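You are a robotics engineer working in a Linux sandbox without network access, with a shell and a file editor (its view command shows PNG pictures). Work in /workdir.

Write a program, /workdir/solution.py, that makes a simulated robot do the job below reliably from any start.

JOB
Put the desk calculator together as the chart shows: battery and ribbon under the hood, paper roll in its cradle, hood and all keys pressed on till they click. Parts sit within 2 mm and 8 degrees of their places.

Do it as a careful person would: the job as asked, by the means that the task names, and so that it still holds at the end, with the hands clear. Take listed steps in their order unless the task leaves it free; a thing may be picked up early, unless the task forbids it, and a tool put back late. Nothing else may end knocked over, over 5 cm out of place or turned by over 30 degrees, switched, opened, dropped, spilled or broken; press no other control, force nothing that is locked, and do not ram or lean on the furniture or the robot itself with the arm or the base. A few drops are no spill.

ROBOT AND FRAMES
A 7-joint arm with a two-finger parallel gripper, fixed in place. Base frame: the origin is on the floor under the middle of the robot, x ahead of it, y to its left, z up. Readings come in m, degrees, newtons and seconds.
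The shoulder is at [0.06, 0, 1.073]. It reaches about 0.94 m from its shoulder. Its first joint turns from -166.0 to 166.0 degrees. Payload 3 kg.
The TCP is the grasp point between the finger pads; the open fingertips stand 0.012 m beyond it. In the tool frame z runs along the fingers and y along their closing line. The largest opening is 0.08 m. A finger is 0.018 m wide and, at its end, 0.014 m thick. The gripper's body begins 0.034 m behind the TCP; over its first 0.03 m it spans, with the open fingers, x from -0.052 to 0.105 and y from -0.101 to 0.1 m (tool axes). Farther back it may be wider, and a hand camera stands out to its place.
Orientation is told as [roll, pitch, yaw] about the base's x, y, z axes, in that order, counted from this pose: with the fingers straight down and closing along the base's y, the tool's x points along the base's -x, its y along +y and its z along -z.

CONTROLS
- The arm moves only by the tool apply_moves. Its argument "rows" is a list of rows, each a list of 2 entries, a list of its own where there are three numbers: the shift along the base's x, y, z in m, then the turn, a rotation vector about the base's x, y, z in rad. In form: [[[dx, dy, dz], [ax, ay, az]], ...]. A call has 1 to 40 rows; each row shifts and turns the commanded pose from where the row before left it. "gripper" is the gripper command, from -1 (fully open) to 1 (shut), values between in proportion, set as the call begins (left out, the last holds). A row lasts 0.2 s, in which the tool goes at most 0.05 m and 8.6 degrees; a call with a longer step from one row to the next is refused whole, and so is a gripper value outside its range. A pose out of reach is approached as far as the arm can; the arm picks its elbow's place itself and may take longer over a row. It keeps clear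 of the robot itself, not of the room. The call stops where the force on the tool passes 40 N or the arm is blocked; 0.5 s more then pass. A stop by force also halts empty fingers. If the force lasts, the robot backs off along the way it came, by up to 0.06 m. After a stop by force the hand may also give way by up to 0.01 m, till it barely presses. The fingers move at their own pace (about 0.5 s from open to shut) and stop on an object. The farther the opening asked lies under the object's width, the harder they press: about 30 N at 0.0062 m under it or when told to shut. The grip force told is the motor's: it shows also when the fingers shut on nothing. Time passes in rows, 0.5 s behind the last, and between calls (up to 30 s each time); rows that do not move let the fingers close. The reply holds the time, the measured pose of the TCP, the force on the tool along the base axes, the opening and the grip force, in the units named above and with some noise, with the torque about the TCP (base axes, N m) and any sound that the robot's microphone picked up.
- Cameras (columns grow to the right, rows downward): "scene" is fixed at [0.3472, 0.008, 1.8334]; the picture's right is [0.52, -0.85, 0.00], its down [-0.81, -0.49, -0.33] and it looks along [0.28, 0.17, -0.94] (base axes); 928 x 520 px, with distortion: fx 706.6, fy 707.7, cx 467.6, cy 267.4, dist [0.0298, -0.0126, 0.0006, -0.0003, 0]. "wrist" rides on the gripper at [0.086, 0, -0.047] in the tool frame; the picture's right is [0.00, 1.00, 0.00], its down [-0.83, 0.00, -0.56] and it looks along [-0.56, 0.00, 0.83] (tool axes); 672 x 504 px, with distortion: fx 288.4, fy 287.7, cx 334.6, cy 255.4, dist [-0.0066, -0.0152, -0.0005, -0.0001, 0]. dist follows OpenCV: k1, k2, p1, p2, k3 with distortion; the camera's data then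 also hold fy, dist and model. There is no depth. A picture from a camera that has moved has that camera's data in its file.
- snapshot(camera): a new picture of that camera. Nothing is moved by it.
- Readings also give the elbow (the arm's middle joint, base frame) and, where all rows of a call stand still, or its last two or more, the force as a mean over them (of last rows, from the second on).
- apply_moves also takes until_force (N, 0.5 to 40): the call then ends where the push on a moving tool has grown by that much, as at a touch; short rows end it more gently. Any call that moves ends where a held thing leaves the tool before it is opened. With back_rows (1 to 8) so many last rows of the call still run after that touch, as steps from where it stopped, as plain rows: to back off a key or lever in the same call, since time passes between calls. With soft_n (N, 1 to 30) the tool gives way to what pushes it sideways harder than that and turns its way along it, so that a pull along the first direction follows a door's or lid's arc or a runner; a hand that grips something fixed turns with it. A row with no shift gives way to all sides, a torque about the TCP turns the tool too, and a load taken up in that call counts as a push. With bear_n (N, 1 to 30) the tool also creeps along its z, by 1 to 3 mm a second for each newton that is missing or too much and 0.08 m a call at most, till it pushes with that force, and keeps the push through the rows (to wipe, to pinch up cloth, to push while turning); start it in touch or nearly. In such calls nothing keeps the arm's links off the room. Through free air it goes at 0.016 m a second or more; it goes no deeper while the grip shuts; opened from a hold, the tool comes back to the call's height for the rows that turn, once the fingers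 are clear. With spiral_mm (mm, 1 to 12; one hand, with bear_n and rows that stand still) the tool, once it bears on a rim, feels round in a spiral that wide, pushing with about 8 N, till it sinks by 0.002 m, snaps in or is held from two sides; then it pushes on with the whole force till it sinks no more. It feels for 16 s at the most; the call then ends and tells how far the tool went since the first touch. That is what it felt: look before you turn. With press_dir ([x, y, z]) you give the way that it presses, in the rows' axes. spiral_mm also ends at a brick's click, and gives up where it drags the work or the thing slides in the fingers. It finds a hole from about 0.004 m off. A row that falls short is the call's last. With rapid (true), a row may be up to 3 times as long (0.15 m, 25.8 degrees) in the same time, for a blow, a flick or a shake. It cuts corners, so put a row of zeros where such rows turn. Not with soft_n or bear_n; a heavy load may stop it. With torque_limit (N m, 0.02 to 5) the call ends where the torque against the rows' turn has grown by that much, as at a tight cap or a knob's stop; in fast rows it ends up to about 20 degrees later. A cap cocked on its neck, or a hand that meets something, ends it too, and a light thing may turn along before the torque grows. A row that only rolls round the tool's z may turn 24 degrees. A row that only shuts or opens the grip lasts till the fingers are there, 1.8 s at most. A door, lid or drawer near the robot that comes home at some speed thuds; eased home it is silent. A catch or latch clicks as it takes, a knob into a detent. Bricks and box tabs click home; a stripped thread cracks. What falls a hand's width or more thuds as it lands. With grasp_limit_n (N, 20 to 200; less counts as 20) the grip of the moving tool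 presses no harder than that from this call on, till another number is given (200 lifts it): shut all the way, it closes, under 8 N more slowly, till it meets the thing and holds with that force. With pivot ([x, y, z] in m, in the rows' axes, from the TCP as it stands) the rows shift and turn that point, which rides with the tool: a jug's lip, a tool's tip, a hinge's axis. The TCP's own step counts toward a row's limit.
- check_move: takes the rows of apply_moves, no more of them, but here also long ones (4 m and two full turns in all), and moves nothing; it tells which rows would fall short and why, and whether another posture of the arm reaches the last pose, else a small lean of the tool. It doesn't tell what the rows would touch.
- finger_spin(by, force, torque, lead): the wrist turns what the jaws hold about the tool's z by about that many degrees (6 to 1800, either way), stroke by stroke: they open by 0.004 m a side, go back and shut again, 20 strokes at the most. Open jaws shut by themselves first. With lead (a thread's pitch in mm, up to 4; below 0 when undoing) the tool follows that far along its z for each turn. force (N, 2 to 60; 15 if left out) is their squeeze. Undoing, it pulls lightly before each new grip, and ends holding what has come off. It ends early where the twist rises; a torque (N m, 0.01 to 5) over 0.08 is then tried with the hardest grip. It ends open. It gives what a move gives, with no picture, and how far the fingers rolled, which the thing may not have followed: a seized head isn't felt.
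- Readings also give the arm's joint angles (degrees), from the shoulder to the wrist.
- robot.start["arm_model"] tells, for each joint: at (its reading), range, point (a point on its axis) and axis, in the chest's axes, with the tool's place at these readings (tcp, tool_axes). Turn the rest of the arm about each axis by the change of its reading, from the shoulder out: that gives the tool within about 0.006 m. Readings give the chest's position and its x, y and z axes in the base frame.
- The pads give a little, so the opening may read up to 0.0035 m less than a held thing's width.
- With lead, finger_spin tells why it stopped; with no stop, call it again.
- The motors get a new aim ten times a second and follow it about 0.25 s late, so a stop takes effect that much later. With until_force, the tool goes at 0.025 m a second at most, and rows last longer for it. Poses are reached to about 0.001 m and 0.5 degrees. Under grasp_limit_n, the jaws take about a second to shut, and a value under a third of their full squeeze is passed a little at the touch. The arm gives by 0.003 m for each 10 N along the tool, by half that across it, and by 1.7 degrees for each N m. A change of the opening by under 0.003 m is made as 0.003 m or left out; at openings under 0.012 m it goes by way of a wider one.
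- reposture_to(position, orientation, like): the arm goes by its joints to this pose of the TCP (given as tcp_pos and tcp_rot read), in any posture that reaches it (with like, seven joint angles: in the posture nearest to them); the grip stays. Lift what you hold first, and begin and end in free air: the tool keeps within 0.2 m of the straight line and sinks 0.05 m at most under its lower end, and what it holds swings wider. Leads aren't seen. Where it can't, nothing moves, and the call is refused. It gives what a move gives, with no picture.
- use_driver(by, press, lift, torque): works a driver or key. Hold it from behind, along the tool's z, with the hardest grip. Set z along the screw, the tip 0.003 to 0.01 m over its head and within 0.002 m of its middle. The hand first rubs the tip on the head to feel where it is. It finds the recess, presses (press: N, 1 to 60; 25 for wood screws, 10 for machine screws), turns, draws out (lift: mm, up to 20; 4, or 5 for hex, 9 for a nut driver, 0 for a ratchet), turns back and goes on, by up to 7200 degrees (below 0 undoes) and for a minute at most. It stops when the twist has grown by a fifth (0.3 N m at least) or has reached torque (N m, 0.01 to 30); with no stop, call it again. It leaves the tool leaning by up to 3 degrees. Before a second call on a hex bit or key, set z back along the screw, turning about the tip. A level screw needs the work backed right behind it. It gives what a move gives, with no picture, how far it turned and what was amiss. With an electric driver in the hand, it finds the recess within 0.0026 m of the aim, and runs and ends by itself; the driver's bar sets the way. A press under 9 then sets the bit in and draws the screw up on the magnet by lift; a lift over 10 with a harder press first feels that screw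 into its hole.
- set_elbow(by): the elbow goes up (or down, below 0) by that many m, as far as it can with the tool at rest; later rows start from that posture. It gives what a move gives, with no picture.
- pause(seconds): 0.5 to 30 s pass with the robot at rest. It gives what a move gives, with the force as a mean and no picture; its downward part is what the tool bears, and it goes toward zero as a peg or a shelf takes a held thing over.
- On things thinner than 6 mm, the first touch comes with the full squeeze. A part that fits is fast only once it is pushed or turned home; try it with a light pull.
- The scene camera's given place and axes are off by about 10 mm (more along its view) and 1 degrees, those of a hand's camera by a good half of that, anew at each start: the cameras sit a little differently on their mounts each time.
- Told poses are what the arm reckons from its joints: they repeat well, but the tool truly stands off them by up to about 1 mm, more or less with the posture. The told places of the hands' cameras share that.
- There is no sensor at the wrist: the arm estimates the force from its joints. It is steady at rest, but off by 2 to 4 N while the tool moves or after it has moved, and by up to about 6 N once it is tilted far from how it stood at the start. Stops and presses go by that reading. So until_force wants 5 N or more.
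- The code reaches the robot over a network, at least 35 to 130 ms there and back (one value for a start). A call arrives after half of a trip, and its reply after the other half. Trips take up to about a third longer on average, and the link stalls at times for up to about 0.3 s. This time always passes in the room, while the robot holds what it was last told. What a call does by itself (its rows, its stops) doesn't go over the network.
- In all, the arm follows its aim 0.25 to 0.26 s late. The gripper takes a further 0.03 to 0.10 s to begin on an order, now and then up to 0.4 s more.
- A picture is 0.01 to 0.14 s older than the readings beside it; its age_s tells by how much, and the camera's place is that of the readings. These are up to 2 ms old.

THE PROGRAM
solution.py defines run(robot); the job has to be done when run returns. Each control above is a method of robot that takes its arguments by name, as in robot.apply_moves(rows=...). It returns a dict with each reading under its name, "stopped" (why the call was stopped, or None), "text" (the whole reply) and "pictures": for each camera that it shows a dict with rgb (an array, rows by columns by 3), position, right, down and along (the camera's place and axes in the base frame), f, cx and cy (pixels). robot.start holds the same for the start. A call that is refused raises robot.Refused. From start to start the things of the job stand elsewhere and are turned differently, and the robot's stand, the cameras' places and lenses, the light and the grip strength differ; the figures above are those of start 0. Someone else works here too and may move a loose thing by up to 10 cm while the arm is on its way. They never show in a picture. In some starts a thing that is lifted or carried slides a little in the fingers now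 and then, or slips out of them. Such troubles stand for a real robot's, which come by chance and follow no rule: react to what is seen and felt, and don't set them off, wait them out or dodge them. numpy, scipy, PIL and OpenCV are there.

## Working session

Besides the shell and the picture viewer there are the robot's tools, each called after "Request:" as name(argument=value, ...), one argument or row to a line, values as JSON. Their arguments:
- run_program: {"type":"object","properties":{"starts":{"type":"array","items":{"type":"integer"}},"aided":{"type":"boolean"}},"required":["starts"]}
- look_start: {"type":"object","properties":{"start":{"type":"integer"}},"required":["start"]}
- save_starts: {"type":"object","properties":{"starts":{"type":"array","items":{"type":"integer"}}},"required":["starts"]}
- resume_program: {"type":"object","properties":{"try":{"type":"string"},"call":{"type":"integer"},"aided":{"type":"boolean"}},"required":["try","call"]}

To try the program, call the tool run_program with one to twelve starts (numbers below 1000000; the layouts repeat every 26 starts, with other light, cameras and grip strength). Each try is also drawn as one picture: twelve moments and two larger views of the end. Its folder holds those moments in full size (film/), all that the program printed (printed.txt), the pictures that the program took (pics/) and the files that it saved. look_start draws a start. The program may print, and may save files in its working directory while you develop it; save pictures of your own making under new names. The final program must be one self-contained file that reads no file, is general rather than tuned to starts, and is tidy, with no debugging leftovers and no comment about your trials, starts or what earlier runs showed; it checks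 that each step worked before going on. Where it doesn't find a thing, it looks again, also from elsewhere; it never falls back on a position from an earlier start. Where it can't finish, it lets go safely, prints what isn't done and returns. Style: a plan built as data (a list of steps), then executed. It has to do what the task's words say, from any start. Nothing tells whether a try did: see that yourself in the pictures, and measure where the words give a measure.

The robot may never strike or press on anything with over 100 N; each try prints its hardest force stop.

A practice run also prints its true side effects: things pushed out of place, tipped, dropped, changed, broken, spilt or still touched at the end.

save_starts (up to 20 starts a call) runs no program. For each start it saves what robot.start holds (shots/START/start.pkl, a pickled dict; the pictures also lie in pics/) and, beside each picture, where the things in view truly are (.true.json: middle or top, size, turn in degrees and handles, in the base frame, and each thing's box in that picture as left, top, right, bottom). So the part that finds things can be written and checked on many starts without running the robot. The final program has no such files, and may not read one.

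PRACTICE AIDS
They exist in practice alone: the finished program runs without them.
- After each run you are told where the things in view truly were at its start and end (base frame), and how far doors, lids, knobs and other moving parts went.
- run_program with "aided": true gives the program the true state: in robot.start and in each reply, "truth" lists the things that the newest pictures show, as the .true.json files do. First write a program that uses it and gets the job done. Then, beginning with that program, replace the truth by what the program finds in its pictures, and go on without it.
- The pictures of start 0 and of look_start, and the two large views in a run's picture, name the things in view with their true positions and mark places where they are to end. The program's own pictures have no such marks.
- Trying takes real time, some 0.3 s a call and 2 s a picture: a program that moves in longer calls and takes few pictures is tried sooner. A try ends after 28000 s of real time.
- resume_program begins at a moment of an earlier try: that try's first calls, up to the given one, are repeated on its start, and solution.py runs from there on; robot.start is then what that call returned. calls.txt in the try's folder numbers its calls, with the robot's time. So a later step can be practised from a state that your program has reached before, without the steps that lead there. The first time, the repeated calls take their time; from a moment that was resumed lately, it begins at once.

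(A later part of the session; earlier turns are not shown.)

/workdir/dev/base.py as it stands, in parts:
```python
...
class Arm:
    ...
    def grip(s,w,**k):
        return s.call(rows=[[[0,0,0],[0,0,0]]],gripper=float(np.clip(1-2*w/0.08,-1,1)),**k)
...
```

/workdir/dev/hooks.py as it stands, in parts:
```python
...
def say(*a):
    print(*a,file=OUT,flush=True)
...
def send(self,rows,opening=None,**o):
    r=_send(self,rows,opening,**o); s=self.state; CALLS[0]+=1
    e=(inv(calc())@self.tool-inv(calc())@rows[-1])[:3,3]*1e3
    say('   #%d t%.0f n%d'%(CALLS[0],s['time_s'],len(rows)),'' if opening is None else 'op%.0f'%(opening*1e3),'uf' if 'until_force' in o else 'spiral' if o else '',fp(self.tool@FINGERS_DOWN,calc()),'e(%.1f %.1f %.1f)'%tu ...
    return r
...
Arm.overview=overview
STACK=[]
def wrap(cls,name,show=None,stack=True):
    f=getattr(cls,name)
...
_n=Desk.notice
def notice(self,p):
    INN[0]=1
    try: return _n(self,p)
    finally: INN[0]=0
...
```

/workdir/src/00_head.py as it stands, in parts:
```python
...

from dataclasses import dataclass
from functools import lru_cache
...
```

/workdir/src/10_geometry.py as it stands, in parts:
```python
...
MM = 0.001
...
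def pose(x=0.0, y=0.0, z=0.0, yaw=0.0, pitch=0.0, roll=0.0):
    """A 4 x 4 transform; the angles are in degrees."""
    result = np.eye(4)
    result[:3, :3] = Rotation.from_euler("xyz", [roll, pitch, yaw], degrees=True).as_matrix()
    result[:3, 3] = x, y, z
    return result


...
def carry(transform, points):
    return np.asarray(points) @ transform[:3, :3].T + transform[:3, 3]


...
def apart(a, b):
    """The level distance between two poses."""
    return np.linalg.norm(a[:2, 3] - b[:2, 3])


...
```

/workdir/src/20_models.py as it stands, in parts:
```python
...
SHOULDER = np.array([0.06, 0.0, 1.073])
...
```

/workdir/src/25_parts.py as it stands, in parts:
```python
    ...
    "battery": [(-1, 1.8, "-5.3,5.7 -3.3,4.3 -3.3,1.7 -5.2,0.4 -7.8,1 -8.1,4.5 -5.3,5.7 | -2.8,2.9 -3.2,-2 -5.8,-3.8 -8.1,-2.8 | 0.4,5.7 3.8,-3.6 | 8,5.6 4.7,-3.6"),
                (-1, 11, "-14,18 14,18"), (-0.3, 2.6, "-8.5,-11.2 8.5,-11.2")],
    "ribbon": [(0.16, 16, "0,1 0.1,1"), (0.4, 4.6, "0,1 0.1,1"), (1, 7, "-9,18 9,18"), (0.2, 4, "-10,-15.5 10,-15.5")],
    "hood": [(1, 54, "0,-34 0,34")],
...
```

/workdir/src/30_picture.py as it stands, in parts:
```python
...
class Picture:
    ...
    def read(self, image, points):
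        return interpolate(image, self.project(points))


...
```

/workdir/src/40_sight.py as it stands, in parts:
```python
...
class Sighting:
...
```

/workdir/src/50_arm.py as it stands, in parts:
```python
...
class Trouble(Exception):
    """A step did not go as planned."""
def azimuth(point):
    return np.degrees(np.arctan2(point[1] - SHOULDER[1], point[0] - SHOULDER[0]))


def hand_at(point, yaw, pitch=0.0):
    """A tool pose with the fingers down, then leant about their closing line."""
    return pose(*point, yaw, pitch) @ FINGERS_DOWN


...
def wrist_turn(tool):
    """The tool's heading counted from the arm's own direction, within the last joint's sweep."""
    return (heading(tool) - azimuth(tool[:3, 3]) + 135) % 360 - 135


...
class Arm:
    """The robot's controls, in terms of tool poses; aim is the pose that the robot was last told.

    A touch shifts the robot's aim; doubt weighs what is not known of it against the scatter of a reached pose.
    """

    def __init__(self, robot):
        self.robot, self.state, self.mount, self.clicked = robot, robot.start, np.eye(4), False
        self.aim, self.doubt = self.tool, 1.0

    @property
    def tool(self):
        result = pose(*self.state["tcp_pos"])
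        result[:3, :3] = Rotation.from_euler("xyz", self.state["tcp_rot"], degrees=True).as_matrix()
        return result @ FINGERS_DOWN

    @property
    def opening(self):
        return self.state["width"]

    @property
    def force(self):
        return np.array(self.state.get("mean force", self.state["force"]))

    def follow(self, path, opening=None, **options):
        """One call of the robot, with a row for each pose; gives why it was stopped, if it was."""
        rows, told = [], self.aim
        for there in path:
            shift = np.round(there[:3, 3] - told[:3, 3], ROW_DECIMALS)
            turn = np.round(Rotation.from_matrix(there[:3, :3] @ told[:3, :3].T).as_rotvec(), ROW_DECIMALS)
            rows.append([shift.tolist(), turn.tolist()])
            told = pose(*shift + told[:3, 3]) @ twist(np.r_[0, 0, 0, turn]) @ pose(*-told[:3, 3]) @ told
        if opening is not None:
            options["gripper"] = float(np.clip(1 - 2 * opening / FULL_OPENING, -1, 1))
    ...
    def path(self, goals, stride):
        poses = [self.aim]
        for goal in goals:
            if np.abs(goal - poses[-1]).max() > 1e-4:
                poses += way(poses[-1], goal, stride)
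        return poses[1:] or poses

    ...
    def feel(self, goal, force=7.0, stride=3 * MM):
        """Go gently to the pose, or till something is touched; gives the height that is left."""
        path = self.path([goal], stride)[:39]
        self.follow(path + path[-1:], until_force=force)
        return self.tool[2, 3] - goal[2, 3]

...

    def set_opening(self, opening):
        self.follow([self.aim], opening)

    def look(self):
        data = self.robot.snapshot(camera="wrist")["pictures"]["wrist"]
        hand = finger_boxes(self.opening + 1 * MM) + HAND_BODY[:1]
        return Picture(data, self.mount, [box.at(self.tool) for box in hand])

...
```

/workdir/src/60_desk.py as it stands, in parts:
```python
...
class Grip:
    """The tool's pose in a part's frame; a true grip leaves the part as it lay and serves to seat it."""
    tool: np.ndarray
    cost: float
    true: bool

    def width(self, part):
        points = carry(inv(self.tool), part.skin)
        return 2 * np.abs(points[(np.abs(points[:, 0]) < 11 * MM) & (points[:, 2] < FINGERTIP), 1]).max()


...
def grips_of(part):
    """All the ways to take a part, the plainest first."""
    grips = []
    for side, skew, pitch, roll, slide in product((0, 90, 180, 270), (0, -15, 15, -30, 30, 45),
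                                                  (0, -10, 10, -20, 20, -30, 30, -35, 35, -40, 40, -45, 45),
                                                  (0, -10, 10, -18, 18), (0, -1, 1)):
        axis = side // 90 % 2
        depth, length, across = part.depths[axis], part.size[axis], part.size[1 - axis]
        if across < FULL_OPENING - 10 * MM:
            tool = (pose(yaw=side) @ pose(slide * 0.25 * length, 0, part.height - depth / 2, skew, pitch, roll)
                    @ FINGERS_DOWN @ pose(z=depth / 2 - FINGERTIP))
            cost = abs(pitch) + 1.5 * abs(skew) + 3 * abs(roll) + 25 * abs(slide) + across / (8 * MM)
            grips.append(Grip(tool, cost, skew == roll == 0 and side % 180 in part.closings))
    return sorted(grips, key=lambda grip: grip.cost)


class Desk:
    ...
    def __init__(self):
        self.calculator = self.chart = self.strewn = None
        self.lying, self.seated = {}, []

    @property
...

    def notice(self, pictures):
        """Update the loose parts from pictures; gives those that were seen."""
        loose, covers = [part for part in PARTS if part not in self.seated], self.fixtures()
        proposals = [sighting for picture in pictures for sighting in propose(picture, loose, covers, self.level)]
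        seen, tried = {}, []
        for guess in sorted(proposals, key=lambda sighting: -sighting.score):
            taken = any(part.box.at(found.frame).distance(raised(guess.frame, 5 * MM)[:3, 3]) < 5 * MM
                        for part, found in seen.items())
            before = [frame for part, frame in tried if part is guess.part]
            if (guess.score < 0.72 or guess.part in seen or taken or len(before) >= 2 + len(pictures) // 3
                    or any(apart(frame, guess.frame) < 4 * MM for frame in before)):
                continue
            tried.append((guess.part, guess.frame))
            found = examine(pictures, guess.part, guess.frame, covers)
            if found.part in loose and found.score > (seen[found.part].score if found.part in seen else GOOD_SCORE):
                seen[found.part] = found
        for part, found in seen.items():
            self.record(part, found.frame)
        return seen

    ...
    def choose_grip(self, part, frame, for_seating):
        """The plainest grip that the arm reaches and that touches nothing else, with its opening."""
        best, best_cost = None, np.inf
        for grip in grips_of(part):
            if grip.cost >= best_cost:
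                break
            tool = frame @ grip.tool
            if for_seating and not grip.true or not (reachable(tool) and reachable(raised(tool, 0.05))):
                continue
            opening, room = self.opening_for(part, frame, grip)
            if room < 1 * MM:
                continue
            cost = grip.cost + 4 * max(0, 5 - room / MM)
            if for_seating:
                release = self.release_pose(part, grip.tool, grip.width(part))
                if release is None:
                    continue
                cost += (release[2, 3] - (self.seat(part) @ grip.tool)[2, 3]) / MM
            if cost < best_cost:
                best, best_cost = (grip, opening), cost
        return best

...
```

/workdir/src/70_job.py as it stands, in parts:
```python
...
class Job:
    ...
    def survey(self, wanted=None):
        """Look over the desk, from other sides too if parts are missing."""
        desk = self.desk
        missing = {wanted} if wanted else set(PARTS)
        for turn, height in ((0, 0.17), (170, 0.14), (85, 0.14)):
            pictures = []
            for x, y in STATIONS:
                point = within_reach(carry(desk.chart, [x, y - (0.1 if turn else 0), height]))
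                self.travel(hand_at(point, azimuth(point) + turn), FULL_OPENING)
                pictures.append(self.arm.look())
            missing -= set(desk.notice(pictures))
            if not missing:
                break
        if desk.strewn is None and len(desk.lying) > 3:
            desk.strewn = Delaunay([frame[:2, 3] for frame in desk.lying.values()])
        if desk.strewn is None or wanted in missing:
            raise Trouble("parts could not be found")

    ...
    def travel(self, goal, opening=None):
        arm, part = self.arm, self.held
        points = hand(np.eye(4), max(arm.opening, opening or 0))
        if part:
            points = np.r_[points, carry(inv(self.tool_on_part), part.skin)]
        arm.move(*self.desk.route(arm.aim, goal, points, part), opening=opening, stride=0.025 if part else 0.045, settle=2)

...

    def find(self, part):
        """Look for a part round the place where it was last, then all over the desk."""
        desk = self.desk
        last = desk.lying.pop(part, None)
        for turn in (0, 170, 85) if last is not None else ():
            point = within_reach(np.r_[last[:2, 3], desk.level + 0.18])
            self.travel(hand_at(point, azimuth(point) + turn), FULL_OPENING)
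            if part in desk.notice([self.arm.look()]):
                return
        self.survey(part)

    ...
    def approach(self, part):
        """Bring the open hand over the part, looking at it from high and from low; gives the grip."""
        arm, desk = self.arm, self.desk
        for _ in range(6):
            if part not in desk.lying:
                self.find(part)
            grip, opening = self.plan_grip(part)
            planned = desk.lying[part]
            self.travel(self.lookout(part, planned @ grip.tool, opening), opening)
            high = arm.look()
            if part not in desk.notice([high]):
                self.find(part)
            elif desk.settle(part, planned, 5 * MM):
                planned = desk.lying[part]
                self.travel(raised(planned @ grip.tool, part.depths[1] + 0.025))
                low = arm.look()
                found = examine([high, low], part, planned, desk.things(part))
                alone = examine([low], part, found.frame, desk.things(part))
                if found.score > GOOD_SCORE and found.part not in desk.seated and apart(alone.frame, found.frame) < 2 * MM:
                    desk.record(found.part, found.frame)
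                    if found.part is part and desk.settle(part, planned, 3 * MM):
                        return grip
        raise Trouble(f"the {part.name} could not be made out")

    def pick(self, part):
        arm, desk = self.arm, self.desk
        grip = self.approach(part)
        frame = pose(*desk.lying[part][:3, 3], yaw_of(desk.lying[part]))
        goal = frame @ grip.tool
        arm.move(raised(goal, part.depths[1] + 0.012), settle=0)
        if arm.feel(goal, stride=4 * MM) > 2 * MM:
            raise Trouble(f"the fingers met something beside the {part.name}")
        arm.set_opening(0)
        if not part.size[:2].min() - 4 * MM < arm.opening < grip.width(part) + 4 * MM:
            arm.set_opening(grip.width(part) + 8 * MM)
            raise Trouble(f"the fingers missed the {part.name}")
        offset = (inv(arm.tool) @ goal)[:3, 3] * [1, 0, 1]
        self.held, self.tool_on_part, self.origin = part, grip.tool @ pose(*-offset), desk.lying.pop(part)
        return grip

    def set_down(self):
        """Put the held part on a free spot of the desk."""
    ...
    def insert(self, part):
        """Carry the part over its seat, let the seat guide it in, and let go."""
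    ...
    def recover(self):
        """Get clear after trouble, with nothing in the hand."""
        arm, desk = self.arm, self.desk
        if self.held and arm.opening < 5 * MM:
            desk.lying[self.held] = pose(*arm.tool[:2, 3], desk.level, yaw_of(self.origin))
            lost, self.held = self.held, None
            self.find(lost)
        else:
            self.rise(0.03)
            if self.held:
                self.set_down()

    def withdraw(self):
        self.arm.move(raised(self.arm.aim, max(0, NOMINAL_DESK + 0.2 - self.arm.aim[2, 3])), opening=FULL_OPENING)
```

```bash
cd /workdir && cat > dev/ed.py <<'EOF'
def edit(path,*pairs):
    s=open(path).read()
    for old,new in pairs:
        assert s.count(old)==1,(path,s.count(old),old[:70])
        s=s.replace(old,new)
    open(path,'w').write(s)
EOF
python3 - <<'EOF'
import sys; sys.path.insert(0,'dev')
from ed import edit
edit('src/25_parts.py',
 ('(-0.3, 2.6, "-8.5,-11.2 8.5,-11.2")','(-0.3, 2.6, "-9.3,-12.1 9.3,-12.1")'),
 ('(1, 7, "-9,18 9,18")','(1, 3.5, "-10.7,16.25 10.7,16.25"), (1, 3.5, "-10.7,19.75 10.7,19.75")'))
edit('src/00_head.py',('from dataclasses','from collections import Counter\nfrom dataclasses'))
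edit('src/50_arm.py',
 ('''    def set_opening(self, opening):''','''    @property
    def askew(self):
        """Whether the elbow has wandered so far sideways that joints may run out of travel."""
        return abs(self.state["joint angles"][2]) > 30

    def straighten(self):
        """Bring the elbow back over the shoulder, with the tool ending where it is."""
        like = [azimuth(self.aim[:3, 3]), 10, 0, self.state["joint angles"][3], 0, 55, -wrist_turn(self.aim)]
        try:
            self.state = self.robot.reposture_to(position=self.state["tcp_pos"], orientation=self.state["tcp_rot"],
                                                 like=[float(angle) for angle in like])
        except self.robot.Refused as refusal:
            raise Trouble(f"a change of posture was refused: {refusal}")
        self.aim, self.doubt = self.tool, 1.0

    def set_opening(self, opening):'''))
edit('src/60_desk.py',
 ('''    tool: np.ndarray
    cost: float''','''    tool: np.ndarray
    side: int
    cost: float'''),
 ('grips.append(Grip(tool, cost,','grips.append(Grip(tool, side, cost,'),
 ('self.lying, self.seated = {}, []','self.lying, self.seated = {}, []\n        self.setbacks = Counter()  # how often a part could not be taken from a side'),
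 ('''    def notice(self, pictures):
        """Update the loose parts from pictures; gives those that were seen."""''','''    def notice(self, pictures, sought=None):
        """Update the loose parts from pictures, beginning with the one that is sought; gives those that were seen."""'''),
 ('''        seen, tried = {}, []
''','''        if sought in self.lying:
            proposals.append(Sighting(sought, self.lying[sought], 1.0))
        seen, tried = {}, []
'''),
 ('len(before) >= 2 + len(pictures) // 3','len(before) >= 2 + len(pictures) // 3 + 2 * (guess.part is sought)'),
 ('cost = grip.cost + 4 * max(0, 5 - room / MM)','cost = grip.cost + 4 * max(0, 5 - room / MM) + 25 * self.setbacks[part, grip.side]'),
)
edit('src/70_job.py',
 ('''    def find(self, part):''','''    def keep_posture(self):
        """Straighten the arm, well clear of the desk, if it needs that."""
        if self.arm.askew:
            bearing = azimuth(self.desk.calculator[:3, 3])
            self.travel(hand_at(carry(pose(*SHOULDER[:2], self.desk.level, bearing), [0.48, 0, 0.26]), bearing))
            self.arm.straighten()

    def find(self, part):'''),
 ('if part in desk.notice([self.arm.look()]):','if part in desk.notice([self.arm.look()], part):'),
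 ('missing -= set(desk.notice(pictures))','missing -= set(desk.notice(pictures, wanted))'),
 ('''        for _ in range(6):
            if part not in desk.lying:''','''        for _ in range(6):
            self.keep_posture()
            if part not in desk.lying:'''),
 ('''            if part not in desk.notice([high]):
                self.find(part)
''','''            if part not in desk.notice([high], part):
                self.find(part)
                desk.setbacks[part, grip.side] += apart(desk.lying[part], planned) < 5 * MM
'''),
 ('''                        return grip
        raise''','''                        return grip
                else:
                    desk.setbacks[part, grip.side] += 1
        raise'''),
 ('''        if arm.feel(goal, stride=4 * MM) > 2 * MM:
''','''        if arm.feel(goal, stride=4 * MM) > 2 * MM:
            desk.setbacks[part, grip.side] += 1
'''),
 ('''            if self.held:
                self.set_down()

    def withdraw''','''            if self.held:
                self.set_down()
            self.keep_posture()

    def withdraw'''),
)
edit('dev/hooks.py',
 ("'F(%.0f %.0f %.0f)'%tuple(s.get('mean force',s['force'])),","'F(%.0f %.0f %.0f)'%tuple(s.get('mean force',s['force'])),'q(%.0f %.0f %.0f)'%tuple(s['joint angles'][i] for i in (0,2,6)),"),
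 ("def notice(self,p):","def notice(self,p,*a):"),("try: return _n(self,p)","try: return _n(self,p,*a)"),
 ("STACK=[]\n","_st=Arm.straighten\ndef straighten(self):\n    CALLS[0]+=1; _st(self); say('   #%d STRAIGHTEN'%CALLS[0],self.state['joint angles'],self.state['stopped'])\nArm.straighten=straighten\nSTACK=[]\n"))
EOF
./mk.sh dev/hooks.py && python3 dev/c2.py
```

```text
start0 battery 0.91(m0.93 f0.07 p0:0.87) 0.95(m0.92 f0.05 p0:0.92) 0.98(m0.97 f0.07 p0:0.96) 0.97(m0.98 f0.03 p0:0.91)
start0 ribbon 0.96(m0.96 f0.02 p0:0.99) 0.97(m0.96 f0.01 p0:0.97) 0.94(m0.97 f0.03 p0:0.98) 0.65(m0.92 f0.02 p0:0.96) 0.97(m0.94 f0.06 p0:0.96) 0.97(m0.95 f0.06 p0:0.98) 0.98(m0.97 f-0.02 p0:0.98) 0.96(m0.97 f0.04 p0:0.98) 0.29(m0.18 f-0.22 p-) 0.33(m0.25 f-0.24 p-) 0.26(m0.15 f-0.23 p-) 0.21(m0.10 f-0.19 p-) 0.28(m0.17 f-0.23 p-) 0.19(m0.09 f-0.19 p-)
start13 battery 0.96(m0.93 f0.09 p0:0.86) 0.77(m0.80 f0.22 p0:0.74) 0.99(m0.98 f0.05 p0:0.92) 0.98(m0.96 f0.04 p0:0.94) 0.85(m0.98 f0.06 p0:0.91) 0.90(m0.93 f0.08 p0:0.87) 0.80(m0.70 f-0.10 p-) 0.98(m0.97 f-0.02 p0:0.92) 0.99(m0.98 f0.04 p0:0.89)
start13 ribbon 0.96(m0.97 f0.01 p0:0.99) 0.91(m0.98 f0.03 p0:0.97) 0.96(m0.97 f0.08 p0:0.99) 0.98(m0.96 f0.10 p0:0.99) 0.98(m0.97 f0.10 p0:0.96) 0.98(m0.97 f0.07 p0:0.98) 0.95(m0.95 f0.11 p0:0.99)
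start1 battery 0.92(m0.94 f0.06 p0:0.93) 0.91(m0.95 f0.06 p0:0.91) 0.89(m0.94 f0.05 p0:0.91) 0.79(m0.93 f-0.00 p0:0.81) 0.93(m0.94 f0.07 p0:0.88) 0.95(m0.94 f-0.01 p0:0.83) 0.94(m0.94 f0.07 p0:0.91) 0.90(m0.94 f-0.02 p0:0.80) 0.88(m0.94 f0.05 p0:0.92) 0.94(m0.94 f0.00 p0:0.84) 0.91(m0.94 f0.05 p0:0.91) 0.90(m0.94 f-0.02 p0:0.82) 0.93(m0.94 f0.06 p0:0.93) 0.89(m0.94 f-0.00 p0:0.85) 0.89(m0.94 f0.06 p0:0.91) 0.89(m0.94 f-0.01 p0:0.87) 0.91(m0.94 f0.07 p0:0.93) 0.75(m0.92 f-0.01 p0:0.82)
start1 ribbon 0.98(m0.97 f0.04 p0:0.99) 0.96(m0.96 f0.07 p0:0.97) 0.98(m0.96 f0.06 p0:0.99) 0.98(m0.96 f0.06 p0:0.99) 0.88(m0.97 f0.04 p0:0.99) 0.97(m0.98 f-0.01 p0:0.99) 0.86(m0.97 f0.05 p0:0.99) 0.98(m0.98 f-0.01 p0:0.99) 0.87(m0.97 f0.03 p0:0.99) 0.97(m0.98 f-0.01 p0:0.99) 0.85(m0.97 f0.04 p0:0.99) 0.97(m0.98 f-0.01 p0:0.99) 0.86(m0.97 f0.04 p0:0.99) 0.98(m0.98 f-0.01 p0:0.99) 0.85(m0.97 f0.05 p0:0.99) 0.97(m0.98 f-0.01 p0:0.99) 0.85(m0.97 f0.05 p0:0.99) 0.97(m0.98 f-0.01 p0:0.99) 0.86(m0.96 f0.05 p0:0.99) 0.97(m0.98 f-0.01 p0:0.99)
start2 battery 0.96(m0.96 f0.04 p0:0.91) 0.93(m0.97 f0.08 p0:0.90) 0.99(m0.99 f0.04 p0:0.92) 0.96(m0.92 f0.18 p0:0.88)
start2 ribbon 0.95(m0.97 f0.05 p0:0.98) 0.85(m0.92 f0.01 p-) 0.89(m0.98 f0.04 p0:0.99) 0.82(m0.81 f0.15 p0:0.97) 0.57(m0.74 f0.16 p-) 0.98(m0.98 f0.00 p0:0.98) 0.81(m0.78 f0.16 p0:0.96) 0.97(m0.98 f0.01 p0:0.99) 0.80(m0.77 f0.17 p0:0.97) 0.58(m0.74 f0.20 p-) 0.94(m0.98 f0.00 p0:0.99)
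start9 battery 0.97(m0.94 f0.05 p0:0.93) 0.91(m0.87 f0.20 p0:0.87) 0.95(m0.96 f0.02 p0:0.88) 0.95(m0.97 f-0.01 p0:0.87) 0.20(m0.15 f0.08 p-) 0.11(m0.17 f0.02 p-)
start9 ribbon 0.96(m0.94 f0.04 p0:1.00) 0.95(m0.97 f0.00 p0:0.98) 0.98(m0.97 f0.02 p0:0.99) 0.94(m0.91 f0.05 p0:0.97) 0.97(m0.96 f0.02 p0:0.99) 0.97(m0.97 f0.02 p0:0.99)
```

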